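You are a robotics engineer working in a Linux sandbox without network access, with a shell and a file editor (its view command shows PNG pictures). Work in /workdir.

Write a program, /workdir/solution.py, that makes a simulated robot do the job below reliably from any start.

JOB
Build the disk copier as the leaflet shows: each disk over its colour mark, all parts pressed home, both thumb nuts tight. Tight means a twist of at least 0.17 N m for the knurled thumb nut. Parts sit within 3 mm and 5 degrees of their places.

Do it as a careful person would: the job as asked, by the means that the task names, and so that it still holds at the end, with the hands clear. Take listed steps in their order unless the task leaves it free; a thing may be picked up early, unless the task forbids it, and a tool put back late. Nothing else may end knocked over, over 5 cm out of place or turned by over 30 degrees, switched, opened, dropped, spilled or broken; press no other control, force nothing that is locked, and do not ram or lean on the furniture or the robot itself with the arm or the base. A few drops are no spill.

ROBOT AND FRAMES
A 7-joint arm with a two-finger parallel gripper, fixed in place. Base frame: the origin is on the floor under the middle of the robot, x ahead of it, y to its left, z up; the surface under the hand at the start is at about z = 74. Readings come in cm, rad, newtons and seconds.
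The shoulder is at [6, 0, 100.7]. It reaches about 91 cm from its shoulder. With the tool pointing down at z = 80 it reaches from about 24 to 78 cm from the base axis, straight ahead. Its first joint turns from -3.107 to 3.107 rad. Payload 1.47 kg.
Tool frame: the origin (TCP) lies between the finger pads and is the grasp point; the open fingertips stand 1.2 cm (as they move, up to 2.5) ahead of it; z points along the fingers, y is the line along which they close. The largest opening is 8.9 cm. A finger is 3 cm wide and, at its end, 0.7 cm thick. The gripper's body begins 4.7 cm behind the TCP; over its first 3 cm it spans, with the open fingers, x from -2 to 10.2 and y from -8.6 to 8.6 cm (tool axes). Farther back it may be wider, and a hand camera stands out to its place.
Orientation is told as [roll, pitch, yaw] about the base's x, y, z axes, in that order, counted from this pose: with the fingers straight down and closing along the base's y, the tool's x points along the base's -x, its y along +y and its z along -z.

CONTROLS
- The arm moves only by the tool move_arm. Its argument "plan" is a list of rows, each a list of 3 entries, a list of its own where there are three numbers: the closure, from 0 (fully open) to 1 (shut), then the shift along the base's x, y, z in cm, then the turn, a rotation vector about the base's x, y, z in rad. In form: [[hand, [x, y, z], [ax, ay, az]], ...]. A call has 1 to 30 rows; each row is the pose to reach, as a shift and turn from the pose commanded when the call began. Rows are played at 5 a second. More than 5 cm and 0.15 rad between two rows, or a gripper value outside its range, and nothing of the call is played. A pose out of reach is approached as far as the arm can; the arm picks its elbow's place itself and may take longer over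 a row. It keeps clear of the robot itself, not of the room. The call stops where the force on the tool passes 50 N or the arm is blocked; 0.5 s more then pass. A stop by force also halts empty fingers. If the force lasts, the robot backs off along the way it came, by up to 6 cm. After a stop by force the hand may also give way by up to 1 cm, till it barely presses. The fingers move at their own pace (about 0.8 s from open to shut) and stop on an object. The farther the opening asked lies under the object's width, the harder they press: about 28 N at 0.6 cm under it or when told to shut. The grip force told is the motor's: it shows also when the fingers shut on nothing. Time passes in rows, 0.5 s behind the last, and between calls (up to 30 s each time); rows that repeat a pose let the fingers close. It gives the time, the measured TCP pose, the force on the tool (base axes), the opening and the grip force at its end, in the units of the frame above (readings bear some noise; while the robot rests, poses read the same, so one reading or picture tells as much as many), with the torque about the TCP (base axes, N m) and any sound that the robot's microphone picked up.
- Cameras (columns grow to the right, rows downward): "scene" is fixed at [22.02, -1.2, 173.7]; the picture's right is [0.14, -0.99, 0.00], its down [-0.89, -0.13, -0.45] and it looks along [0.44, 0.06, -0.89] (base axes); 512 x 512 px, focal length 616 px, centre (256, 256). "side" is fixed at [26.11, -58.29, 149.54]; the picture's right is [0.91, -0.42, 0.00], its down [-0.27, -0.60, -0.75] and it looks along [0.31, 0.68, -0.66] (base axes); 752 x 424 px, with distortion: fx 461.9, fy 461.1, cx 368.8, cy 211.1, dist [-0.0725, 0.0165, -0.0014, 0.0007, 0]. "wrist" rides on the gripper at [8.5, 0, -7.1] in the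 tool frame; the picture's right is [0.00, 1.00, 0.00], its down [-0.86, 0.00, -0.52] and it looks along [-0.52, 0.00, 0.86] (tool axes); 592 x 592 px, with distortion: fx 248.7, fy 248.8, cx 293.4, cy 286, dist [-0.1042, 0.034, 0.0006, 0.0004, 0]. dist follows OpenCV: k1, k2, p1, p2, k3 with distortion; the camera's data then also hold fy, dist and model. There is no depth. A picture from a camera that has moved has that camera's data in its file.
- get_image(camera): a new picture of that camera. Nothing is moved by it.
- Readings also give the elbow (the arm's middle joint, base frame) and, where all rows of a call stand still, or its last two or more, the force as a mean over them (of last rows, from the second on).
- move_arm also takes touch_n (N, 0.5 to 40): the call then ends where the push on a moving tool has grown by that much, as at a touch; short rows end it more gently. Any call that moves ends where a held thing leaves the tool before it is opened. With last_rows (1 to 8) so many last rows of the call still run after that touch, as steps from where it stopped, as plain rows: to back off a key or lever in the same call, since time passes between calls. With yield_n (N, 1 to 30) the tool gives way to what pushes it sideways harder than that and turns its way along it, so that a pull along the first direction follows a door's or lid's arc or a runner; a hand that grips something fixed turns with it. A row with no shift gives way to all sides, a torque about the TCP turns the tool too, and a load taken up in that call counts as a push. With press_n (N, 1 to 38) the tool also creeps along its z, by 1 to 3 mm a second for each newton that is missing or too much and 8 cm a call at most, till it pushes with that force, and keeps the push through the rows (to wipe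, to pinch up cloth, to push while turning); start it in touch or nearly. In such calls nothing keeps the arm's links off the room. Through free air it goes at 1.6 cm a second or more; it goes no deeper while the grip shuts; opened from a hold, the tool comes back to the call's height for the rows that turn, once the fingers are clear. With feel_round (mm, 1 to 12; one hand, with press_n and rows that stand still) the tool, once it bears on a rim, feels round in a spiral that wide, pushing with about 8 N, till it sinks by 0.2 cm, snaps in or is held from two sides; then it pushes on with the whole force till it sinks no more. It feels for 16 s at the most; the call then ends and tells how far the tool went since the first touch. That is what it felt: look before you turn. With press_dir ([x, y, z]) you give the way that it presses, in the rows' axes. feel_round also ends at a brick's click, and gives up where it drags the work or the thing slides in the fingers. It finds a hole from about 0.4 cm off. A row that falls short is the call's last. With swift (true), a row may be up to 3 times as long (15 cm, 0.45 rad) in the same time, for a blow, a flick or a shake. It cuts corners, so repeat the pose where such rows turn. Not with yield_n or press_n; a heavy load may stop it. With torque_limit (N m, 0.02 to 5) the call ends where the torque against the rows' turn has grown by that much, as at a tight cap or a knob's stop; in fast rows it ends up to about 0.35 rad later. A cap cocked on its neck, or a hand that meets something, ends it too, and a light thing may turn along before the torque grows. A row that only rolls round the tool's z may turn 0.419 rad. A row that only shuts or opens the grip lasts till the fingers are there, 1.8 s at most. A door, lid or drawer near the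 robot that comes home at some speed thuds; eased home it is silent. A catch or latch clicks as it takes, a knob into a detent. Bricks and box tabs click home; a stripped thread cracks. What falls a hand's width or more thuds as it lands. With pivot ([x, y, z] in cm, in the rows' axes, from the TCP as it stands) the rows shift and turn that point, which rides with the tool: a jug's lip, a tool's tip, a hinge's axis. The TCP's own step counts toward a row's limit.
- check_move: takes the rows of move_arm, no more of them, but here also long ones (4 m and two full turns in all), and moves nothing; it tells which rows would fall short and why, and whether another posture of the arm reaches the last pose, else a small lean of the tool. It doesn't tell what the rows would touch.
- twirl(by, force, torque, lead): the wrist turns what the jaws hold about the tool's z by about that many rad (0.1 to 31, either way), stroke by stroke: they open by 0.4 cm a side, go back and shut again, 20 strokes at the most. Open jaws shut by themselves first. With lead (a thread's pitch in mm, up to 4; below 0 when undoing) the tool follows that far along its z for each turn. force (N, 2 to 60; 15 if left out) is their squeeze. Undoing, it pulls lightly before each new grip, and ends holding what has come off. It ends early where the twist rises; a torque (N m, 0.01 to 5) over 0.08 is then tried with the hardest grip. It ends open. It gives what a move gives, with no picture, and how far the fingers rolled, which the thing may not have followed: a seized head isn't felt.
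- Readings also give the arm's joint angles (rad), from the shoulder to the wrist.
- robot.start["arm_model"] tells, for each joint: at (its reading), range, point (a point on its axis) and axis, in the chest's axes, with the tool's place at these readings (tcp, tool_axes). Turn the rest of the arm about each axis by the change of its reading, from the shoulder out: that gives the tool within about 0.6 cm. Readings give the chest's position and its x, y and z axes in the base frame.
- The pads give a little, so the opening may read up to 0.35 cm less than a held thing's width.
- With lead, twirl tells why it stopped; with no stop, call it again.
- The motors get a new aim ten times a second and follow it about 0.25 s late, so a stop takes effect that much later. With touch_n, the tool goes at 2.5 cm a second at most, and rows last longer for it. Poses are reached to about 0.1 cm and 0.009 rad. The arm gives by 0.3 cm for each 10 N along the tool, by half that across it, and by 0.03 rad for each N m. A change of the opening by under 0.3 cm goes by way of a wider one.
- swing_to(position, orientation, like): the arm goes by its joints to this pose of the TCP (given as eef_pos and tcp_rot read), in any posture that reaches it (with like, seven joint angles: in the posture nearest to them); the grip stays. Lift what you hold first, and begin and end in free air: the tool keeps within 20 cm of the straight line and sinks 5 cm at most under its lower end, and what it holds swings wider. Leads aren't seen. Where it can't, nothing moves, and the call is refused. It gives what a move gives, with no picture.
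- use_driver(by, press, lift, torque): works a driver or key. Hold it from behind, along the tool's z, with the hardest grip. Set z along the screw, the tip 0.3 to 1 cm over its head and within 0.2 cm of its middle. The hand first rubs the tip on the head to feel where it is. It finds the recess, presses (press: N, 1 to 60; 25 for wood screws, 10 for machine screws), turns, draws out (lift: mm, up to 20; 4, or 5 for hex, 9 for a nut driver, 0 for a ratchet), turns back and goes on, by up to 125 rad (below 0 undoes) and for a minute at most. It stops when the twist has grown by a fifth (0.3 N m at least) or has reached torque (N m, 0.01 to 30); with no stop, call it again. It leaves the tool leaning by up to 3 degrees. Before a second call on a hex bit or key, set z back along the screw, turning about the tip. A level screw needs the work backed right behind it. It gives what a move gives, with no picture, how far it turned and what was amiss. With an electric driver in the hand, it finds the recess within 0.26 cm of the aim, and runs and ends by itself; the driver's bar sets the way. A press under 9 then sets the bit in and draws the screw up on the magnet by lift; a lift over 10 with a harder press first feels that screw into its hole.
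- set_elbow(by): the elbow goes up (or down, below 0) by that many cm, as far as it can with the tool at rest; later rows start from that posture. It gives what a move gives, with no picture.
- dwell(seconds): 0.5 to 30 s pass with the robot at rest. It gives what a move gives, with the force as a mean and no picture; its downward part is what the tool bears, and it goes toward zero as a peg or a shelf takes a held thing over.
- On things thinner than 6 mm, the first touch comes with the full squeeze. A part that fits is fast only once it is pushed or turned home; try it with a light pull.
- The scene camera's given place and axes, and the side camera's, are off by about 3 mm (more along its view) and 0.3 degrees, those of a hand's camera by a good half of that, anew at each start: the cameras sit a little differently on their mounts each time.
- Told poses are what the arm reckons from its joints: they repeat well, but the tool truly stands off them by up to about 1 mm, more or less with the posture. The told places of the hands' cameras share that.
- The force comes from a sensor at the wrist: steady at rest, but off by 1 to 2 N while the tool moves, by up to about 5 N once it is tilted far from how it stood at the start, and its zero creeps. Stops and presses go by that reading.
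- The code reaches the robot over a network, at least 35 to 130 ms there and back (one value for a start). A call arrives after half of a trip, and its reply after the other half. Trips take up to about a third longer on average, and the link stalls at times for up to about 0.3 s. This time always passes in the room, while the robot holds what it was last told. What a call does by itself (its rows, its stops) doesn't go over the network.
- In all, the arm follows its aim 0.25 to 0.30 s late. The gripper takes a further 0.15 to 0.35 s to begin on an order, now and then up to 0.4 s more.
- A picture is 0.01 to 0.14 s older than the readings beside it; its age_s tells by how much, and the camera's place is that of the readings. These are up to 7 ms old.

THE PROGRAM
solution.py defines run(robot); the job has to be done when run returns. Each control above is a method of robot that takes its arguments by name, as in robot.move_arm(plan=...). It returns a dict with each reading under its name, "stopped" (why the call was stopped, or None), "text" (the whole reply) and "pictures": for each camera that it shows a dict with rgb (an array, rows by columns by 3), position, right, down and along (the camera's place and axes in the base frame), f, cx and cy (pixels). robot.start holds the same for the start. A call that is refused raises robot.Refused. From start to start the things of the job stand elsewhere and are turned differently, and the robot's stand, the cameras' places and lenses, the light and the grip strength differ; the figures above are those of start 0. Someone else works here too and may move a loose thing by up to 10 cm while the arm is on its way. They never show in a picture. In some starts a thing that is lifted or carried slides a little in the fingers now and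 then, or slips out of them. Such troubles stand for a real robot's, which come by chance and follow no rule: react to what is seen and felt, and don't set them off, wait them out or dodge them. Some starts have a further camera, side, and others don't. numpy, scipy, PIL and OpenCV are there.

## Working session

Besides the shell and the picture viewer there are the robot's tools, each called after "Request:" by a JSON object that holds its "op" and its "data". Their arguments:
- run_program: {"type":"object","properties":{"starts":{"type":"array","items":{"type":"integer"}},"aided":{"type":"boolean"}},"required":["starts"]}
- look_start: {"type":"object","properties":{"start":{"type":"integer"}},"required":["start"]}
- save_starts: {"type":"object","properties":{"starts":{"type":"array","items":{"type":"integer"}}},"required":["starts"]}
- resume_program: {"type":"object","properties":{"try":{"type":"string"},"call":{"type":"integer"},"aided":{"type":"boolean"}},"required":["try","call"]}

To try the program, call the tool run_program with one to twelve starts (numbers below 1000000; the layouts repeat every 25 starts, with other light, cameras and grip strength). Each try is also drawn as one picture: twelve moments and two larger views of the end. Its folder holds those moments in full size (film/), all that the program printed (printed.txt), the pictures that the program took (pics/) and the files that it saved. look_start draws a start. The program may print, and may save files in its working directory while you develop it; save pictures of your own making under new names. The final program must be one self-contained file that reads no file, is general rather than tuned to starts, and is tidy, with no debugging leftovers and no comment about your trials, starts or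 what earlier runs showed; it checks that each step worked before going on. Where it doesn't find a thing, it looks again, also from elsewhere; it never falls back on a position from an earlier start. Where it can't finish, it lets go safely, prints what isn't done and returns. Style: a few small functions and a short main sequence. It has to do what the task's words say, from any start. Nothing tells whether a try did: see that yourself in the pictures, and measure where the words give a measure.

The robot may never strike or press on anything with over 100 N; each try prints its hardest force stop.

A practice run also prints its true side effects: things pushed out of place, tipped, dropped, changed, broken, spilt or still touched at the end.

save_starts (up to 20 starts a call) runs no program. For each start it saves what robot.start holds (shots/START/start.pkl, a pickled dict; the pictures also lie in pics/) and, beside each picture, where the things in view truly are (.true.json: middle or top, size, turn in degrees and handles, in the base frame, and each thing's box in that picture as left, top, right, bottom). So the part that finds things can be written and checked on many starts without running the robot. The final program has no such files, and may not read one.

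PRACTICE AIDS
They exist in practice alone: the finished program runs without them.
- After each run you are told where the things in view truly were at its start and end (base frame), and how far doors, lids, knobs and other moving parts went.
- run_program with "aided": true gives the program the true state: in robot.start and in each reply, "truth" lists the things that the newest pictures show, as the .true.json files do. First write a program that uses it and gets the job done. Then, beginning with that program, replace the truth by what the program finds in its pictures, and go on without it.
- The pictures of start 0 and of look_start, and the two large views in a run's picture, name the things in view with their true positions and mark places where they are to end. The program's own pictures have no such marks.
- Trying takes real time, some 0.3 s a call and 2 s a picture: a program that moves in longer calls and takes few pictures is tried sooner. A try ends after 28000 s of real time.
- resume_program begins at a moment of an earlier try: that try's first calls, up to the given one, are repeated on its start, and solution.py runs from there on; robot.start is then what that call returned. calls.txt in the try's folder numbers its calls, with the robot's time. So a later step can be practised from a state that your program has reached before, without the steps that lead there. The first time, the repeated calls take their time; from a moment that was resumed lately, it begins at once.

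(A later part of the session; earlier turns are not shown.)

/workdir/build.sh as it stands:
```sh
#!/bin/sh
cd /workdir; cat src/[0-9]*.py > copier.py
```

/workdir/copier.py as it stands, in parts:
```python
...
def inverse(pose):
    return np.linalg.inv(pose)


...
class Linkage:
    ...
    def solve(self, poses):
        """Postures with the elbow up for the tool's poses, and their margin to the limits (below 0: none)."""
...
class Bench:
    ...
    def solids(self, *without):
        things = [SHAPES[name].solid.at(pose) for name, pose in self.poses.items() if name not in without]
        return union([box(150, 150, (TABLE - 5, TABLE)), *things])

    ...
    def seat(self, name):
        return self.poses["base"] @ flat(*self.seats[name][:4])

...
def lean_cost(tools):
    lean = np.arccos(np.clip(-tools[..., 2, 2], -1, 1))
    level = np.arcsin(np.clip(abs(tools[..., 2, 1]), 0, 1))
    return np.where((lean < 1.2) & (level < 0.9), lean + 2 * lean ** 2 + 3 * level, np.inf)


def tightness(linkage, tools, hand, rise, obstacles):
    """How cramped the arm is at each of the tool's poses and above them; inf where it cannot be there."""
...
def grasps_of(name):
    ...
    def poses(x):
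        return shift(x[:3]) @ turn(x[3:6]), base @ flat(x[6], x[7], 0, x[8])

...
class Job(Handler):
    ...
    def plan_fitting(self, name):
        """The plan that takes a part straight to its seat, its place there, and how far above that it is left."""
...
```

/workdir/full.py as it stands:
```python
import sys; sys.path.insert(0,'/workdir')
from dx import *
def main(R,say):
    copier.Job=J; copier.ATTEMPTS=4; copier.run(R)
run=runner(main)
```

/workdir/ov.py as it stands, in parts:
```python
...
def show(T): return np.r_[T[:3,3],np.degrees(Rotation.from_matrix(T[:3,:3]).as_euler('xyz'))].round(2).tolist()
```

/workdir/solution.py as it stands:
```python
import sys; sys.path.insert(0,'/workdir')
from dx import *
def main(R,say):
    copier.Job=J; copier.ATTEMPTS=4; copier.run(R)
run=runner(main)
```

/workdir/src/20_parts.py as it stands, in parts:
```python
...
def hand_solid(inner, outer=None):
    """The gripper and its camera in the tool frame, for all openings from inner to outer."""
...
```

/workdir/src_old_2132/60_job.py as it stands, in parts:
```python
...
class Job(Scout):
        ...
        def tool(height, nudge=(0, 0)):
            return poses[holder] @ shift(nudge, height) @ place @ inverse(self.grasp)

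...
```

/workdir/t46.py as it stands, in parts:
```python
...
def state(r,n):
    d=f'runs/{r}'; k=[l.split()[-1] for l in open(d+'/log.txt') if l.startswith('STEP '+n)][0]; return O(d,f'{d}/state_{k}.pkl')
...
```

```bash
cd /workdir && cat > t60.py <<'EOF'
from t46 import *
for r in sys.argv[1:]:
    o=state(r,'top bar'); b=o.bench; n='top bar'
    print(r,{k:show(v) for k,v in b.poses.items() if k in('base','top bar','rack','tray','left nut','right nut')})
    obs=b.solids(n); now=b.poses[n]
    for w,tools,hold in grasps_of(n):
        hold=hold+lean_cost(now@tools); k=np.argsort(hold)[:400]; tools,hold=tools[k],hold[k]
        pk=tightness(o.linkage,now@tools,hand_solid(w,w+REACH_IN),4,obs)
        goals=np.array([b.seat(n)@a for a in SHAPES[n].alike])
        pl=np.array([tightness(o.linkage,g@tools,hand_solid(w,w+LET_GO),4,obs) for g in goals])
        tot=hold+pk+pl.min(0)
        for i in list(range(6))+list(np.argsort(tot)[:4]): print('  ',round(w,2),show(tools[i]@DOWN),'hold',round(hold[i],1),'pick',round(pk[i],1),'place',pl[:,i].round(1), 'margin',o.linkage.solve((now@tools[i])[None])[1].round(2),o.linkage.solve(goals@tools[i])[1].round(2))
EOF
python3 t60.py 026_start404 026_start420
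```

```text
026_start404 {'tray': [62.32, -29.7, 74.0, 0.02, 0.04, -89.97], 'rack': [62.95, 16.98, 74.0, 0.12, 0.04, -86.66], 'top bar': [69.78, -6.03, 75.2, 0.02, -0.02, -89.98], 'base': [58.44, -6.02, 74.0, -0.02, -0.09, -87.07], 'left nut': [70.82, -16.63, 75.79, -0.0, -0.0, 173.22], 'right nut': [74.51, -12.03, 74.0, -0.0, -0.0, -11.38]}
   4.78 [0.22, 0.0, 1.11, 0.0, 15.0, 0.0] hold 2.5 pick inf place [inf inf] margin [0.74] [0.92 0.8 ]
   4.78 [0.22, 0.0, 1.11, -0.0, -15.0, 180.0] hold 2.5 pick inf place [inf inf] margin [0.75] [0.92 0.8 ]
   4.78 [-0.22, 0.0, 1.11, 0.0, 15.0, 180.0] hold 2.5 pick inf place [inf inf] margin [0.74] [0.8  0.92]
   4.78 [-0.22, 0.0, 1.11, 0.0, -15.0, 0.0] hold 2.5 pick inf place [inf inf] margin [0.74] [0.8  0.92]
   4.78 [0.09, 0.0, 0.96, 0.0, 7.5, 0.0] hold 2.5 pick inf place [inf inf] margin [0.77] [0.85 0.79]
   4.78 [0.09, 0.0, 0.96, 0.0, -7.5, -180.0] hold 2.5 pick inf place [inf inf] margin [0.77] [0.85 0.79]
   4.78 [0.22, 0.0, 1.11, 0.0, 15.0, 0.0] hold 2.5 pick inf place [inf inf] margin [0.74] [0.92 0.8 ]
   4.78 [0.22, 0.0, 1.11, -0.0, -15.0, 180.0] hold 2.5 pick inf place [inf inf] margin [0.75] [0.92 0.8 ]
   4.78 [-0.22, 0.0, 1.11, 0.0, 15.0, 180.0] hold 2.5 pick inf place [inf inf] margin [0.74] [0.8  0.92]
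   4.78 [-0.22, 0.0, 1.11, 0.0, -15.0, 0.0] hold 2.5 pick inf place [inf inf] margin [0.74] [0.8  0.92]
   0.6 [-15.0, 0.0, 0.3, 90.0, 0.0, -90.0] hold inf pick inf place [inf inf] margin [-1.] [ 0.76 -1.  ]
   0.6 [-14.8, 0.0, 0.3, 90.0, 0.0, -90.0] hold inf pick inf place [inf inf] margin [-1.] [ 0.76 -1.  ]
   0.6 [-14.6, 0.0, 0.3, 90.0, 0.0, -90.0] hold inf pick inf place [inf inf] margin [-1.] [ 0.76 -1.  ]
   0.6 [-14.35, 0.0, 0.3, 90.0, 0.0, -90.0] hold inf pick inf place [inf inf] margin [-1.] [ 0.76 -1.  ]
   0.6 [-14.1, 0.0, 0.3, 90.0, 0.0, -90.0] hold inf pick inf place [inf inf] margin [-1.] [ 0.76 -1.  ]
   0.6 [-13.8, 0.0, 0.3, 90.0, 0.0, -90.0] hold inf pick inf place [inf inf] margin [-1.] [ 0.76 -1.  ]
   0.6 [-15.0, 0.0, 0.3, 90.0, 0.0, -90.0] hold inf pick inf place [inf inf] margin [-1.] [ 0.76 -1.  ]
   0.6 [-14.8, 0.0, 0.3, 90.0, 0.0, -90.0] hold inf pick inf place [inf inf] margin [-1.] [ 0.76 -1.  ]
   0.6 [-14.6, 0.0, 0.3, 90.0, 0.0, -90.0] hold inf pick inf place [inf inf] margin [-1.] [ 0.76 -1.  ]
   0.6 [-14.35, 0.0, 0.3, 90.0, 0.0, -90.0] hold inf pick inf place [inf inf] margin [-1.] [ 0.76 -1.  ]
026_start420 {'tray': [62.34, -24.58, 74.0, 0.01, 0.04, -90.01], 'rack': [62.18, 22.56, 74.0, 0.21, 0.01, -90.13], 'top bar': [67.48, -1.55, 75.23, 0.03, -0.01, -93.23], 'base': [56.7, 0.24, 74.0, 0.02, -0.12, -90.12], 'left nut': [45.66, -13.11, 74.01, -0.0, -0.0, -71.86], 'right nut': [76.96, -33.18, 74.0, -0.0, 0.0, -12.89]}
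   4.78 [0.22, 0.0, 1.11, 0.0, 15.0, 0.0] hold 2.5 pick inf place [inf inf] margin [0.71] [0.84 0.84]
   4.78 [0.22, 0.0, 1.11, -0.0, -15.0, 180.0] hold 2.5 pick inf place [inf inf] margin [0.71] [0.84 0.84]
   4.78 [-0.22, 0.0, 1.11, 0.0, 15.0, 180.0] hold 2.5 pick inf place [inf inf] margin [0.74] [0.84 0.84]
   4.78 [-0.22, 0.0, 1.11, 0.0, -15.0, 0.0] hold 2.5 pick inf place [inf inf] margin [0.74] [0.84 0.84]
   4.78 [0.09, 0.0, 0.96, 0.0, 7.5, 0.0] hold 2.5 pick inf place [inf inf] margin [0.67] [0.8 0.8]
   4.78 [0.09, 0.0, 0.96, 0.0, -7.5, -180.0] hold 2.5 pick inf place [inf inf] margin [0.67] [0.8 0.8]
   4.78 [0.22, 0.0, 1.11, 0.0, 15.0, 0.0] hold 2.5 pick inf place [inf inf] margin [0.71] [0.84 0.84]
   4.78 [0.22, 0.0, 1.11, -0.0, -15.0, 180.0] hold 2.5 pick inf place [inf inf] margin [0.71] [0.84 0.84]
   4.78 [-0.22, 0.0, 1.11, 0.0, 15.0, 180.0] hold 2.5 pick inf place [inf inf] margin [0.74] [0.84 0.84]
   4.78 [-0.22, 0.0, 1.11, 0.0, -15.0, 0.0] hold 2.5 pick inf place [inf inf] margin [0.74] [0.84 0.84]
   0.6 [-15.0, 0.0, 0.3, 90.0, 0.0, -90.0] hold inf pick inf place [inf inf] margin [-1.] [0.49 0.53]
   0.6 [-14.8, 0.0, 0.3, 90.0, 0.0, -90.0] hold inf pick inf place [inf inf] margin [-1.] [0.5  0.54]
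   0.6 [-14.6, 0.0, 0.3, 90.0, 0.0, -90.0] hold inf pick inf place [inf inf] margin [-1.] [0.51 0.55]
   0.6 [-14.35, 0.0, 0.3, 90.0, 0.0, -90.0] hold inf pick inf place [inf inf] margin [-1.] [0.52 0.56]
   0.6 [-14.1, 0.0, 0.3, 90.0, 0.0, -90.0] hold inf pick inf place [inf inf] margin [-1.] [0.54 0.58]
   0.6 [-13.8, 0.0, 0.3, 90.0, 0.0, -90.0] hold inf pick inf place [inf inf] margin [-1.] [0.55 0.59]
   0.6 [-15.0, 0.0, 0.3, 90.0, 0.0, -90.0] hold inf pick inf place [inf inf] margin [-1.] [0.49 0.53]
   0.6 [-14.8, 0.0, 0.3, 90.0, 0.0, -90.0] hold inf pick inf place [inf inf] margin [-1.] [0.5  0.54]
   0.6 [-14.6, 0.0, 0.3, 90.0, 0.0, -90.0] hold inf pick inf place [inf inf] margin [-1.] [0.51 0.55]
   0.6 [-14.35, 0.0, 0.3, 90.0, 0.0, -90.0] hold inf pick inf place [inf inf] margin [-1.] [0.52 0.56]
```

```bash
cd /workdir && sed -i 's/k=np.argsort(hold)\[:400\]/k=np.argsort(hold)[:4000]/; s/for i in list(range(6))+list(np.argsort(tot)\[:4\])/for i in ([i for i in range(len(tools)) if abs(tools[i][0,3])<0.01 and tools[i][2,2]<-0.999][:14]+list(np.argsort(tot)[:6]) if w>1 else [])/' t60.py && python3 t60.py 026_start404 026_start420 | cut -c1-150; grep -n "bar" src/20_parts.py | cut -c1-220
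```

```text
026_start404 {'tray': [62.32, -29.7, 74.0, 0.02, 0.04, -89.97], 'rack': [62.95, 16.98, 74.0, 0.12, 0.04, -86.66], 'top bar': [69.78, -6.03, 75.2, 0.02
   4.78 [-0.0, 0.0, 1.71, 0.0, 0.0, -180.0] hold 3.4 pick inf place [inf inf] margin [0.74] [0.83 0.83]
   4.78 [-0.0, 0.0, 1.71, 0.0, 0.0, 0.0] hold 3.4 pick inf place [inf inf] margin [0.74] [0.83 0.83]
   4.78 [-0.0, 0.0, 1.96, 0.0, 0.0, 0.0] hold 3.6 pick inf place [inf inf] margin [0.75] [0.84 0.84]
   4.78 [-0.0, 0.0, 1.96, 0.0, 0.0, -180.0] hold 3.6 pick inf place [inf inf] margin [0.75] [0.84 0.84]
   4.78 [-0.0, 0.0, 2.16, 0.0, 0.0, -180.0] hold 3.8 pick inf place [inf inf] margin [0.75] [0.84 0.84]
   4.78 [-0.0, 0.0, 2.16, 0.0, 0.0, 0.0] hold 3.8 pick inf place [inf inf] margin [0.75] [0.84 0.84]
   4.78 [-0.0, 0.0, 2.36, 0.0, 0.0, -180.0] hold 4.2 pick inf place [1.5 1.5] margin [0.75] [0.85 0.85]
   4.78 [-0.0, 0.0, 2.36, 0.0, 0.0, 0.0] hold 4.2 pick inf place [1.5 1.5] margin [0.75] [0.85 0.85]
   4.78 [-2.32, 0.0, 2.58, 0.0, -7.5, 0.0] hold 6.4 pick 1.6 place [1.2 1.2] margin [0.75] [0.84 0.91]
   4.78 [-2.32, 0.0, 2.58, 0.0, 7.5, -180.0] hold 6.4 pick 1.6 place [1.2 1.2] margin [0.75] [0.84 0.91]
   4.78 [-3.71, 0.0, 2.4, 0.0, -7.5, 0.0] hold 6.6 pick 1.2 place [inf 1.6] margin [0.75] [0.84 0.91]
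   4.78 [-3.71, 0.0, 2.4, 0.0, 7.5, -180.0] hold 6.6 pick 1.2 place [inf 1.6] margin [0.75] [0.84 0.91]
   4.78 [-2.6, 0.0, 2.36, 0.0, 0.0, 0.0] hold 6.3 pick 1.7 place [1.5 1.5] margin [0.75] [0.84 0.85]
   4.78 [-2.6, 0.0, 2.36, 0.0, 0.0, -180.0] hold 6.3 pick 1.7 place [1.5 1.5] margin [0.75] [0.84 0.85]
026_start420 {'tray': [62.34, -24.58, 74.0, 0.01, 0.04, -90.01], 'rack': [62.18, 22.56, 74.0, 0.21, 0.01, -90.13], 'top bar': [67.48, -1.55, 75.23, 0.
   4.78 [-0.0, 0.0, 1.71, 0.0, 0.0, -180.0] hold 3.4 pick inf place [inf inf] margin [0.68] [0.81 0.81]
   4.78 [-0.0, 0.0, 1.71, 0.0, 0.0, 0.0] hold 3.4 pick inf place [inf inf] margin [0.68] [0.81 0.81]
   4.78 [-0.0, 0.0, 1.96, 0.0, 0.0, 0.0] hold 3.6 pick inf place [inf inf] margin [0.68] [0.81 0.81]
   4.78 [-0.0, 0.0, 1.96, 0.0, 0.0, -180.0] hold 3.6 pick inf place [inf inf] margin [0.68] [0.81 0.81]
   4.78 [-0.0, 0.0, 2.16, 0.0, 0.0, -180.0] hold 3.8 pick inf place [inf inf] margin [0.69] [0.82 0.82]
   4.78 [-0.0, 0.0, 2.16, 0.0, 0.0, 0.0] hold 3.8 pick inf place [inf inf] margin [0.69] [0.82 0.82]
   4.78 [-0.0, 0.0, 2.36, 0.0, 0.0, -180.0] hold 4.2 pick inf place [1.5 1.5] margin [0.69] [0.82 0.82]
   4.78 [-0.0, 0.0, 2.36, 0.0, 0.0, 0.0] hold 4.2 pick inf place [1.5 1.5] margin [0.69] [0.82 0.82]
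   4.78 [4.17, 0.0, 2.74, -0.0, -15.0, 180.0] hold 11.5 pick 0.0 place [0.1 1.1] margin [0.77] [0.91 0.91]
   4.78 [4.17, 0.0, 2.74, 0.0, 15.0, 0.0] hold 11.5 pick 0.0 place [0.1 1.1] margin [0.77] [0.91 0.91]
   4.78 [4.65, 0.0, 2.65, 0.0, 22.5, 0.0] hold 12.9 pick 0.0 place [0.1 inf] margin [0.84] [0.97 0.98]
   4.78 [4.65, 0.0, 2.65, -0.0, -22.5, 180.0] hold 12.9 pick 0.0 place [0.1 inf] margin [0.84] [0.97 0.98]
   4.78 [5.97, 0.0, 2.49, -0.0, -37.5, 180.0] hold 15.7 pick 0.8 place [ 0. inf] margin [0.75] [1.15 1.16]
   4.78 [5.97, 0.0, 2.49, 0.0, 37.5, 0.0] hold 15.7 pick 0.8 place [ 0. inf] margin [0.75] [0.84 0.83]
29:    "top bar": Seat(0, 0, POST_TOP, 0, STUD_TOP, False, 0.6),
139:    "bar rests": Shape(union(box((x - 0.6, x + 0.6), 3, (-RESTS, 0)) for x in (-7.75, 7.75)), None, "beige"),
153:    "top bar": block_shape(26.2, 4.78, (0, 0.6), "dark", HALF_TURNS,
```

```bash
cd /workdir && for r in 026_start420 026_start404; do awk '/^STEP top bar/,/^STEP left nut/' runs/$r/log.txt | grep -v "^  #" | cut -c1-200; done; grep -n "def hand_solid" -A22 src/20_parts.py; cat dx.py
```

```text
STEP top bar call 821
PLAN top bar 11.98 4.78 [4.17, 0.0, 2.74, 0.0, 15.0, 0.0] 0 cpu 0.4
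ASIDE top bar
PLAN top bar 6.94 4.78 [4.04, 0.0, 2.26, -0.0, -15.0, 180.0] 0 cpu 0.4
refit top bar [0.01, 0.02, -0.0, -0.0, -0.01, -0.1] 0.67 290 T [-0.0, 0.06, -0.02] yaw 0.3 tilt 0
refit top bar [-0.0, -0.01, -0.02, 0.0, -0.01, 0.04] 0.72 580 T [0.01, 0.06, -0.0] yaw 0.3 tilt 0
inhand same [0.79, 0.79, 0.8]  T [-0.02, 0.0, 0.01] yaw 0.2 tilt 0
refit top bar [-0.02, 0.03, -0.01, 0.0, -0.01, -0.01] 0.84 290 T [-0.07, 0.04, -0.02] yaw 0.1 tilt 0
PLAN top bar 11.98 4.78 [4.17, 0.0, 2.74, 0.0, 15.0, 0.0] 0 cpu 0.4
refit top bar [-0.01, 0.01, -0.0, 0.0, 0.0, 0.12] 0.69 268 T [-0.08, 0.03, -0.02] yaw 0.0 tilt 0
refit top bar [-0.01, 0.0, -0.01, 0.0, 0.0, -0.03] 0.7 485 T [-0.08, 0.03, -0.01] yaw 0.1 tilt 0
PRINT Trouble with the top bar: it slipped out of the fingers.
AGAIN top bar call 850
refit base [0.03, -0.03, -0.0, 0.01, 0.03, -0.1] 0.64 1301 T [-0.07, -0.02, -0.05] yaw 0.2 tilt 0
refit base [0.03, -0.03, -0.0, 0.01, 0.03, -0.1] 0.64 1299 T [-0.07, -0.02, -0.05] yaw 0.2 tilt 0
refit tray [-0.0, -0.0, -0.0, -0.01, -0.0, -0.03] 0.79 1735
refit tray [-0.0, -0.0, -0.0, -0.01, -0.0, -0.02] 0.8 1735
refit rack [0.12, -0.05, 0.0, -0.02, -0.0, -0.44] 0.74 587
refit rack [0.12, -0.05, 0.0, -0.02, -0.0, -0.44] 0.74 588
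locate left nut [ 45.6 -13.2  74.6] 4 2.29 [45.65, -13.1, 74.0, -0.0, -0.0, 80.57] cpu 15.4
locate right nut [ 77.  -33.3  74.9] 4 2.27 [76.96, -33.19, 74.01, 0.0, 0.0, -68.07] cpu 16.7
PLAN top bar 12.3 4.78 [4.17, 0.0, 2.74, -0.0, -15.0, 180.0] 0 cpu 0.3
refit top bar [-0.07, -0.02, -0.0, 0.0, -0.0, -0.09] 0.51 290 T [-0.1, -1.39, -0.01] yaw 0.0 tilt 0
refit top bar [-0.04, 0.01, -0.01, 0.0, -0.01, 0.11] 0.58 580 T [-0.11, -1.42, -0.0] yaw -0.1 tilt 0
inhand same [0.61, 0.59, 0.64]  T [-0.0, -1.39, 0.02] yaw -0.0 tilt 1
inhand same [0.61, 0.61, 0.63]  T [0.01, -1.4, 0.0] yaw -0.0 tilt 1
slide 0.42
PRINT Trouble with the top bar: it slipped out of the fingers.
AGAIN top bar call 971
refit base [-0.01, 0.0, -0.0, 0.01, 0.01, -0.03] 0.59 1338 T [-0.07, -0.03, -0.05] yaw 0.2 tilt 0
refit base [-0.01, 0.0, -0.0, 0.01, 0.01, -0.03] 0.59 1338 T [-0.07, -0.03, -0.05] yaw 0.2 tilt 0
refit tray [-0.0, 0.0, -0.0, -0.0, -0.0, 0.02] 0.77 1666
refit tray [-0.0, 0.0, -0.0, -0.0, -0.0, 0.02] 0.77 1666
refit rack [-0.01, 0.0, -0.0, -0.02, -0.0, -0.05] 0.67 591
refit rack [-0.01, 0.0, -0.0, -0.02, -0.0, -0.05] 0.67 591
locate top bar [61.7 -1.  85.8] 4 1.46 [59.82, -1.44, 87.09, -0.82, 0.05, 99.63] T [-0.01, 0.04, 0.01] yaw 0.4 tilt 0 cpu 12.1
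locate left nut [ 45.8 -12.9  75. ] 4 2.31 [45.65, -13.1, 74.0, 0.0, -0.0, 170.27] cpu 23.1
locate right nut [ 77.2 -33.1  74.9] 4 2.28 [76.95, -33.19, 74.0, -0.0, 0.0, -69.49] cpu 16.5
PLAN top bar 9.44 4.78 [-3.71, 0.0, 2.4, 0.0, 7.5, -180.0] 1 cpu 0.3
ASIDE top bar
PLAN top bar 7.28 4.78 [-4.38, 0.0, 2.0, 0.0, 22.5, 180.0] 1 cpu 0.3
refit top bar [-0.01, -0.03, 0.01, 0.0, -0.0, 0.02] 0.86 268 T [-0.05, 0.04, 0.0] yaw 0.3 tilt 0
refit top bar [0.0, 0.01, 0.01, 0.0, -0.0, 0.01] 0.85 496 T [-0.03, 0.04, -0.01] yaw 0.3 tilt 0
inhand same [0.79, 0.79, 0.79]  T [-0.08, -0.01, -0.06] yaw 0.1 tilt 1
refit top bar [0.0, -0.11, -0.01, 0.0, -0.0, 0.14] 0.69 268 T [-0.05, 0.07, -0.02] yaw -0.0 tilt 0
PLAN top bar 11.98 4.78 [-4.17, 0.0, 2.74, 0.0, 15.0, 180.0] 1 cpu 0.3
refit top bar [-0.0, 0.03, -0.0, -0.0, 0.0, 0.02] 0.7 268 T [-0.02, 0.07, -0.02] yaw -0.0 tilt 0
refit top bar [0.01, -0.03, -0.01, -0.0, -0.0, 0.01] 0.67 486 T [-0.05, 0.06, -0.01] yaw -0.0 tilt 0
inhand same [0.82, 0.85, 0.85]  T [-0.04, 0.02, 0.01] yaw 0.5 tilt 0
inhand same [0.81, 0.84, 0.85]  T [-0.06, 0.04, 0.02] yaw 0.5 tilt 0
lowered [0.02, -0.04, 0.01, 0.04, -0.03, -0.17]
PROUD?
refit top bar [0.02, -0.1, 0.0, -0.0, -0.12, -0.08] 0.76 218 T [-0.06, 0.05, -0.0] yaw 0.3 tilt 0
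STEP left nut call 1103
STEP top bar call 427
PLAN top bar 9.48 4.78 [-2.32, 0.0, 2.58, 0.0, -7.5, 0.0] 1 cpu 0.5
ASIDE left nut
PLAN left nut 5.29 2.4 [0.43, -0.25, 2.95, -0.0, 0.0, -30.0] 16 cpu 8.0
refit left nut [-0.02, 0.02, -0.0, 0.0, -0.0, -0.01] 0.77 61
refit left nut [0.07, -0.02, -0.0, 0.0, 0.0, 0.02] 0.87 61
refit left nut [-0.01, 0.0, 0.0, 0.0, -0.0, -0.0] 0.75 122
inhand same [0.83, 0.85, 0.85] 
refit left nut [-0.02, -0.05, -0.0, -0.0, -0.0, -0.18] 0.84 61
PLAN top bar 9.48 4.78 [-2.32, 0.0, 2.58, 0.0, -7.5, 0.0] 1 cpu 0.3
ASIDE top bar
PLAN top bar 7.26 4.78 [-2.78, 0.0, 1.8, 0.0, 22.5, 180.0] 0 cpu 0.3
refit top bar [-0.01, 0.02, -0.0, 0.0, -0.0, 0.04] 0.69 268 T [-0.0, 0.02, 0.01] yaw -0.1 tilt 0
refit top bar [0.0, -0.01, 0.01, -0.0, -0.01, -0.0] 0.7 486 T [0.01, 0.03, -0.0] yaw -0.1 tilt 0
inhand same [0.71, 0.78, 0.77]  T [0.03, 0.0, -0.02] yaw 0.1 tilt 0
refit top bar [-0.02, -0.03, 0.01, 0.0, -0.0, 0.26] 0.7 236 T [0.04, -0.02, -0.01] yaw -0.1 tilt 0
PLAN top bar 14.09 4.78 [4.65, 0.0, 2.65, 0.0, 22.5, 0.0] 0 cpu 0.4
refit top bar [-0.01, -0.01, -0.0, -0.0, -0.0, -0.02] 0.72 268 T [0.05, -0.02, -0.01] yaw -0.0 tilt 0
refit top bar [0.0, 0.04, 0.0, 0.0, 0.0, 0.02] 0.65 477 T [0.01, -0.02, -0.01] yaw -0.1 tilt 0
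inhand same [0.79, 0.79, 0.81]  T [0.01, 0.0, -0.03] yaw 0.1 tilt 0
inhand same [0.78, 0.79, 0.81]  T [0.01, 0.02, -0.05] yaw 0.1 tilt 0
lowered [-0.0, 0.07, 0.0, 0.02, 0.09, -0.02]
PROUD?
refit top bar [-0.02, -0.01, 0.02, -0.0, 0.14, -0.04] 0.76 240 T [-0.03, 0.08, -0.02] yaw 0.1 tilt 0
STEP left nut call 479
179:def hand_solid(inner, outer=None):
180-    """The gripper and its camera in the tool frame, for all openings from inner to outer."""
181-    outer = inner if outer is None else outer
182-    tip, a, b = max(fingertip(inner), fingertip(outer)), inner / 2, outer / 2
183-    finger = union([box(1.5, (a, b + 0.7), (tip - 4.7, tip)), box(0.85, (a, b + 1.3), (tip - 4.7, tip - 0.95)),
184-                    box(1.4, (a, b + 1.7), (-5, tip - 3.9)), box(1.4, (a, b + 3.3), (-6, tip - 5.0)),
185-                    box(1.4, (a, 5.1 + 0.41 * outer), (-9, tip - 6.0))])
186-    body = [box((-2.1, 3.0), 5.2, (-7.7, -4.7)), box((-2.6, 3.2), 5.2, (-10, -7.7)), box((-3.1, 3.5), 5.0, (-12.5, -10)),
187-            box(3.75, 4.7, (-29, -12.5)), box((-5.7, -3), 1.55, (-11.4, -8.15)),
188-            box((7.0, 10.8), 1.5, (-10.4, -6.4)), box((3, 8), 0.6, (-12.8, -9))]
189-    return union([finger, finger.at(turn(PI * Z)), *body])
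190-
191-
"""dev: logging Job"""
import sys; sys.path.insert(0,'/workdir')
from tw import *
import copier
from dv import Log
from ov import show
import pickle,traceback,time,os
from tr import truth
KEY={'power module':'black power module','heat sink':'gold heat sink','fan':'square case fan','boot stick':'purple boot stick','dust filter':'white dust filter','base':'disk copier base','top bar':'top bar'}
def key(n): return KEY.get(n) or ('copier memory module' if 'memory' in n else 'ribbed guide wall' if 'wall' in n else n+' caddy')
def start_no():
    try: return int(os.getcwd().split('start')[-1].split('_')[0])
    except Exception: return None
def layout():
    d=os.getcwd(); n=start_no(); os.chdir('/workdir')
    try: return truth(n%25)
    finally: os.chdir(d)
class J(Job):
    def __init__(s,R):
        Job.__init__(s,R); s.R=R; s.say=R.say; s.looks=[]; s.npic=0; look=s.arm.look
        def look2():
            v=look(); s.npic+=1; v.k=s.npic; return v
        copier.print=lambda *a:(print(*a),s.say('PRINT',*a)); s.arm.look=look2; loc=copier.locate
        def locate2(shape,spot,sights,*a):
            t=time.process_time(); r=loc(shape,spot,sights,*a); n=[k for k in SHAPES if SHAPES[k] is shape][0]
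            s.say('locate',n,spot.round(1),len(sights),round(r[0],2),show(r[1]),*s.true(n,r[1]),'cpu',round(time.process_time()-t,1))
            s.looks.append((n,spot,[v.k for v,_ in sights],dict(s.bench.poses),[],s.arm.mount,s.white,r)); pickle.dump(s.looks,open('looks.pkl','wb')); return r
        copier.locate=locate2
    def true(s,n,pose):
        c=apply(pose,middle_of(SHAPES[n])); l=[t for t in s.R.truth or [] if t['name']==key(n)]
        if not l: return ()
        t=min(l,key=lambda t:np.linalg.norm(t['centre']-c)); return 'T',(t['centre']-c).round(2).tolist(),'yaw',round(float(np.degrees(wrap(2*(np.radians(t['yaw'])-heading(pose[:3,0])))/2)),1),'tilt',t['tilt']
    def refit(s,n,v,d,*a,**k):
        m=Job.refit(s,n,v,d,*a,**k); s.say('refit',n,show(inverse(s.bench.poses[n])@m.pose),round(m.share,2),m.count,*s.true(n,m.pose)); return m
    def colour_order(s,*a):
        r=Job.colour_order(s,*a); s.say('order',r[0],round(r[1],2)); return r
    def check_grasp(s,v):
        g=s.grasp; m=Job.check_grasp(s,v); s.say('inhand',show(inverse(g)@s.grasp) if g is not s.grasp else 'same',[round(x.share,2) for x in m or ()],'TAKEN' if g is not s.grasp else '',*s.true(s.held,s.arm.pose@s.grasp))
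    def lower(s,g,*a,**k):
        Job.lower(s,g,*a,**k); s.say('lowered',show(inverse(s.bench.poses[g.holder]@g.place)@s.arm.pose@s.grasp))
    def plan(s,n,*a):
        t=time.process_time(); p=Job.plan(s,n,*a); s.say('PLAN',n,round(p.cost,2),p.width,None if p.tool is None else show(p.tool@DOWN),p.goal,'cpu',round(time.process_time()-t,1)); return p
    def install(s,n):
        s.say('STEP',n,'call',s.R.n); s.dump(f'state_{s.R.n}.pkl'); Job.install(s,n)
    def look_again(s,n):
        s.say('AGAIN',n,'call',s.R.n); s.dump(f'state_{s.R.n}.pkl'); Job.look_again(s,n)
    def set_aside(s,n): s.say('ASIDE',n); return Job.set_aside(s,n)
    def stands_proud(s,n): s.say('PROUD?'); return Job.stands_proud(s,n)
    def survey(s,r):
        try: Job.survey(s,r)
        finally:
            for n,p in s.bench.poses.items():
                if n not in s.bench.slots or n=='top bar': s.say('AT',n,show(p),*s.true(n,p))
    def slide(s,r): s.say('slide',round(r,2)); Job.slide(s,r)
    def press(s,n):
        r=Job.press(s,n); s.say('pressed',r); return r
    def fresh(s,run):
        import glob; f=min(glob.glob(f'/workdir/runs/{run}/state_*.pkl'),key=lambda f:int(f.split('_')[-1][:-4])); aim=s.arm.aim; s.load(f); s.arm.aim=aim; s.arm.closure=0.0
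        s.travel(raised(s.linkage,aim,TABLE+HIGH))
    def dump(s,f='state.pkl'): pickle.dump((s.bench,s.arm.mount,s.arm.aim,s.arm.closure,s.held,s.grasp,s.white),open(f,'wb'))
    def load(s,f): s.bench,s.arm.mount,s.arm.aim,s.arm.closure,s.held,s.grasp,s.white=pickle.load(open(f,'rb')); s.arm.sure=False
def runner(main):
    def run(robot):
        R=Log(robot)
        try: main(R,R.say)
        except Exception: R.say(traceback.format_exc())
        import resource; R.say('cpu',round(time.process_time()),'MB',resource.getrusage(0).ru_maxrss//1024)
    return run
```

```bash
cd /workdir && for d in runs/0[12][0-9]_*; do [ -f $d/log.txt ] && awk -v d=$d '/^STEP top bar/{on=1} /^STEP left nut/{on=0} on&&/^(PLAN top bar|PRINT|ASIDE|slide)/{print d, $0}' $d/log.txt; done | cut -c6-140 | tail -90; grep -n "RESTS" src/*.py | cut -c1-160
```

```text
020_start300 PLAN top bar 17.79 4.78 [-5.97, 0.0, 2.49, 0.0, 37.5, 180.0] 1 cpu 0.4
020_start306 PLAN top bar 9.16 4.78 [2.0, 0.0, 2.36, 0.0, 0.0, -180.0] 1 cpu 0.4
020_start309 PLAN top bar 5.8 4.78 [-0.0, 0.0, 2.36, 0.0, 0.0, 0.0] 1 cpu 0.4
020_start309 ASIDE right nut
020_start309 PLAN top bar 5.8 4.78 [-0.0, 0.0, 2.36, 0.0, 0.0, 0.0] 1 cpu 0.4
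020_start311 PLAN top bar 5.8 4.78 [-0.0, 0.0, 2.36, 0.0, 0.0, 0.0] 0 cpu 0.4
020_start315 PLAN top bar 5.81 4.78 [-0.0, 0.0, 2.36, 0.0, 0.0, 0.0] 0 cpu 0.4
020_start315 ASIDE right nut
020_start315 PLAN top bar 5.8 4.78 [-0.0, 0.0, 2.36, 0.0, 0.0, 0.0] 0 cpu 0.4
020_start315 ASIDE left nut
020_start315 PLAN top bar 5.8 4.78 [-0.0, 0.0, 2.36, 0.0, 0.0, 0.0] 0 cpu 0.4
020_start316 PLAN top bar 5.8 4.78 [-0.0, 0.0, 2.36, 0.0, 0.0, -180.0] 0 cpu 0.4
020_start316 ASIDE right nut
020_start316 PRINT Trouble with the top bar: the fingers cannot get at the right nut.
020_start316 PLAN top bar 5.81 4.78 [-0.0, 0.0, 2.36, 0.0, 0.0, 0.0] 1 cpu 0.4
020_start316 ASIDE right nut
020_start316 PLAN top bar 5.81 4.78 [-0.0, 0.0, 2.36, 0.0, 0.0, 0.0] 1 cpu 0.5
023_start326 PLAN top bar 5.8 4.78 [-0.0, 0.0, 2.36, 0.0, 0.0, -180.0] 0 cpu 0.5
023_start326 slide -0.21
023_start327 PLAN top bar 5.8 4.78 [-0.0, 0.0, 2.36, 0.0, 0.0, -180.0] 1 cpu 0.4
023_start328 PLAN top bar 5.8 4.78 [-0.0, 0.0, 2.36, 0.0, 0.0, -180.0] 0 cpu 0.3
023_start328 ASIDE left nut
023_start328 PLAN top bar 5.8 4.78 [-0.0, 0.0, 2.36, 0.0, 0.0, -180.0] 0 cpu 0.5
023_start333 PLAN top bar 5.8 4.78 [-0.0, 0.0, 2.36, 0.0, 0.0, -180.0] 1 cpu 0.3
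023_start335 PLAN top bar 5.8 4.78 [-0.0, 0.0, 2.36, 0.0, 0.0, 0.0] 1 cpu 0.5
023_start343 PLAN top bar 5.8 4.78 [-0.0, 0.0, 2.36, 0.0, 0.0, 0.0] 1 cpu 0.5
023_start343 PRINT Trouble with the top bar: it slipped out of the fingers.
023_start343 PLAN top bar 5.87 4.78 [-0.0, 0.0, 2.36, 0.0, 0.0, 0.0] 1 cpu 0.5
023_start343 slide -0.07
023_start346 PLAN top bar 7.46 4.78 [-0.0, 0.0, 2.36, 0.0, 0.0, -180.0] 0 cpu 0.6
023_start346 PRINT Trouble with the top bar: it slipped out of the fingers.
023_start346 PLAN top bar 15.41 4.78 [4.65, 0.0, 2.65, 0.0, 22.5, 0.0] 0 cpu 0.5
023_start346 slide -0.13
023_start346 slide 0.11
023_start348 PLAN top bar 5.8 4.78 [-0.0, 0.0, 2.36, 0.0, 0.0, -180.0] 1 cpu 0.5
025_start333 PLAN top bar 3.23 4.78 [0.42, 0.0, 1.88, -0.0, -15.0, 180.0] 1 cpu 0.1
025_start333 PRINT Trouble with the top bar: dev drop.
025_start333 PLAN top bar 3.48 4.78 [0.02, 0.0, 2.08, 0.0, -7.5, 0.0] 0 cpu 0.1
025_start335 PLAN top bar 3.22 4.78 [-0.42, 0.0, 1.88, 0.0, -15.0, 0.0] 1 cpu 0.1
025_start335 PRINT Trouble with the top bar: dev drop.
025_start335 PLAN top bar 3.47 4.78 [-0.02, 0.0, 2.08, 0.0, -7.5, -180.0] 0 cpu 0.1
025_start346 PLAN top bar 3.25 4.78 [-0.42, 0.0, 1.88, 0.0, 15.0, 180.0] 0 cpu 0.1
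025_start346 PRINT Trouble with the top bar: dev drop.
025_start346 PLAN top bar 3.46 4.78 [0.02, 0.0, 2.08, 0.0, -7.5, 0.0] 1 cpu 0.1
025_start346 slide -0.53
026_start404 PLAN top bar 9.48 4.78 [-2.32, 0.0, 2.58, 0.0, -7.5, 0.0] 1 cpu 0.5
026_start404 ASIDE left nut
026_start404 PLAN top bar 9.48 4.78 [-2.32, 0.0, 2.58, 0.0, -7.5, 0.0] 1 cpu 0.3
026_start404 ASIDE top bar
026_start404 PLAN top bar 7.26 4.78 [-2.78, 0.0, 1.8, 0.0, 22.5, 180.0] 0 cpu 0.3
026_start404 PLAN top bar 14.09 4.78 [4.65, 0.0, 2.65, 0.0, 22.5, 0.0] 0 cpu 0.4
026_start412 PLAN top bar 5.8 4.78 [-0.0, 0.0, 2.36, 0.0, 0.0, -180.0] 0 cpu 0.3
026_start413 PLAN top bar 5.8 4.78 [-0.0, 0.0, 2.36, 0.0, 0.0, 0.0] 1 cpu 0.3
026_start414 PLAN top bar 5.8 4.78 [-0.0, 0.0, 2.36, 0.0, 0.0, -180.0] 1 cpu 0.5
026_start419 PLAN top bar 5.8 4.78 [-0.0, 0.0, 2.36, 0.0, 0.0, -180.0] 0 cpu 0.6
026_start420 PLAN top bar 11.98 4.78 [4.17, 0.0, 2.74, 0.0, 15.0, 0.0] 0 cpu 0.4
026_start420 ASIDE top bar
026_start420 PLAN top bar 6.94 4.78 [4.04, 0.0, 2.26, -0.0, -15.0, 180.0] 0 cpu 0.4
026_start420 PLAN top bar 11.98 4.78 [4.17, 0.0, 2.74, 0.0, 15.0, 0.0] 0 cpu 0.4
026_start420 PRINT Trouble with the top bar: it slipped out of the fingers.
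026_start420 PLAN top bar 12.3 4.78 [4.17, 0.0, 2.74, -0.0, -15.0, 180.0] 0 cpu 0.3
026_start420 slide 0.42
026_start420 PRINT Trouble with the top bar: it slipped out of the fingers.
026_start420 PLAN top bar 9.44 4.78 [-3.71, 0.0, 2.4, 0.0, 7.5, -180.0] 1 cpu 0.3
026_start420 ASIDE top bar
026_start420 PLAN top bar 7.28 4.78 [-4.38, 0.0, 2.0, 0.0, 22.5, 180.0] 1 cpu 0.3
026_start420 PLAN top bar 11.98 4.78 [-4.17, 0.0, 2.74, 0.0, 15.0, 180.0] 1 cpu 0.3
026_start422 PLAN top bar 7.4 4.78 [-2.0, 0.0, 2.36, 0.0, 0.0, -180.0] 1 cpu 0.3
026_start422 ASIDE top bar
026_start422 PLAN top bar 4.44 4.78 [-1.32, 0.0, 1.91, 0.0, 7.5, -180.0] 0 cpu 0.1
026_start422 PLAN top bar 7.39 4.78 [-2.0, 0.0, 2.36, 0.0, 0.0, -180.0] 1 cpu 0.4
026_start422 slide 0.03
src/20_parts.py:15:TABLE, BOARD, SLAB, RESTS = 74.0, 2.48, 1.8, 1.2
src/20_parts.py:139:    "bar rests": Shape(union(box((x - 0.6, x + 0.6), 3, (-RESTS, 0)) for x in (-7.75, 7.75)), None, "beige"),
src/55_scout.py:166:        bench.put("top bar", self.find_standing("top bar", views, bench.middle(), 30, TABLE + RESTS)[0], "bar rests")
src/70_main.py:27:                      and span(SHAPES[other].solid.at(self.bench.poses[other]))[1] > TABLE + RESTS + 0.4]
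```

```bash
cd /workdir && cat > t59.py <<'EOF'
from t46 import *
for r in sys.argv[2:]:
    for n in sys.argv[1].split(','):
        try: o=state(r,n)
        except Exception as e: print(r,n,'no state',e); continue
        o.bench.seats={k:SEATS[k]._replace(x=v[0]) for k,v in o.bench.seats.items()}
        t0=time.time(); p,place,early=o.plan_fitting(n)
        d=inverse(o.bench.poses['base'])@o.bench.poses[n]
        print(r,n,show(d),'cost',round(p.cost,1),'w',round(p.width,2),'tool',show(p.tool@DOWN) if p.tool is not None else None,'early',early,round(time.time()-t0,1),flush=True)
EOF
python3 t59.py "top bar" 026_start404 026_start420 026_start422 026_start414 020_start300 020_start306 023_start346 023_start343; python3 t59.py "red disk,white disk,yellow disk" 026_start404 026_start420
```

```text
026_start404 top bar [0.6, 11.33, 1.2, 0.03, 0.08, -2.91] cost 7.4 w 4.78 tool [-2.27, 0.0, 2.19, 0.0, -7.5, 0.0] early 0.6 1.0
026_start420 top bar [1.77, 10.79, 1.22, -0.0, 0.11, -3.11] cost 7.5 w 4.78 tool [4.04, 0.0, 2.26, 0.0, 15.0, 0.0] early 0.6 1.0
026_start422 top bar [-19.11, 0.63, 1.17, 0.05, 0.02, -90.89] cost 5.5 w 4.78 tool [-1.37, 0.0, 2.3, 0.0, 7.5, -180.0] early 0.6 1.0
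026_start414 top bar [-24.69, -3.83, 1.26, 0.09, -0.1, 109.19] cost 4.5 w 4.78 tool [-0.0, 0.0, 2.16, 0.0, 0.0, 0.0] early 0.6 0.8
020_start300 top bar [-0.7, 10.9, 1.19, -0.05, -0.11, -179.32] cost 10.9 w 4.78 tool [-4.93, 0.0, 2.04, 0.0, 30.0, 180.0] early 0.6 1.0
020_start306 top bar [-0.09, 11.35, 1.24, 0.06, 0.02, 3.1] cost 7.1 w 4.78 tool [1.38, 0.0, 2.35, 0.0, 15.0, 0.0] early 0.6 0.9
023_start346 top bar [-0.44, 11.48, 1.22, -0.06, -0.08, 176.62] cost 5.9 w 4.78 tool [0.53, 0.0, 2.41, 0.0, -7.5, -180.0] early 0.6 0.8
023_start343 top bar [29.51, 8.29, 1.14, 0.09, -0.05, 98.86] cost 4.4 w 4.78 tool [-0.0, 0.0, 2.16, 0.0, 0.0, 0.0] early 0.6 1.1
026_start404 red disk [-21.62, 14.77, 0.41, 0.05, 0.04, 0.37] cost 2.1 w 7.0 tool [-0.0, 0.0, 9.7, 0.0, 0.0, 0.0] early 0 1.0
026_start404 white disk [-26.43, 14.67, 0.45, 0.11, 0.1, 0.5] cost 2.1 w 7.0 tool [0.8, 0.0, 9.3, 0.0, 0.0, -180.0] early 0 0.8
026_start404 yellow disk [-16.8, 14.79, 0.41, 0.08, 0.03, 0.34] cost 2.1 w 7.0 tool [0.8, 0.0, 9.3, 0.0, 0.0, -180.0] early 0 0.9
026_start420 red disk [-21.23, 14.67, 0.43, 0.03, 0.12, 0.16] cost 2.1 w 7.0 tool [-0.0, 0.0, 9.7, 0.0, 0.0, 0.0] early 0 0.8
026_start420 white disk [-26.07, 14.58, 0.49, 0.15, 0.17, 0.18] cost 2.5 w 7.0 tool [1.06, 0.0, 9.22, 0.0, -7.5, -180.0] early 0 0.8
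026_start420 yellow disk [-16.49, 14.65, 0.42, 0.07, 0.1, 0.18] cost 2.1 w 7.0 tool [0.8, 0.0, 9.3, 0.0, 0.0, -180.0] early 0 1.1
```

```bash
cd /workdir && ./build.sh && cp full.py solution.py && python3 -c "import copier"
```

```text
(no output)
```

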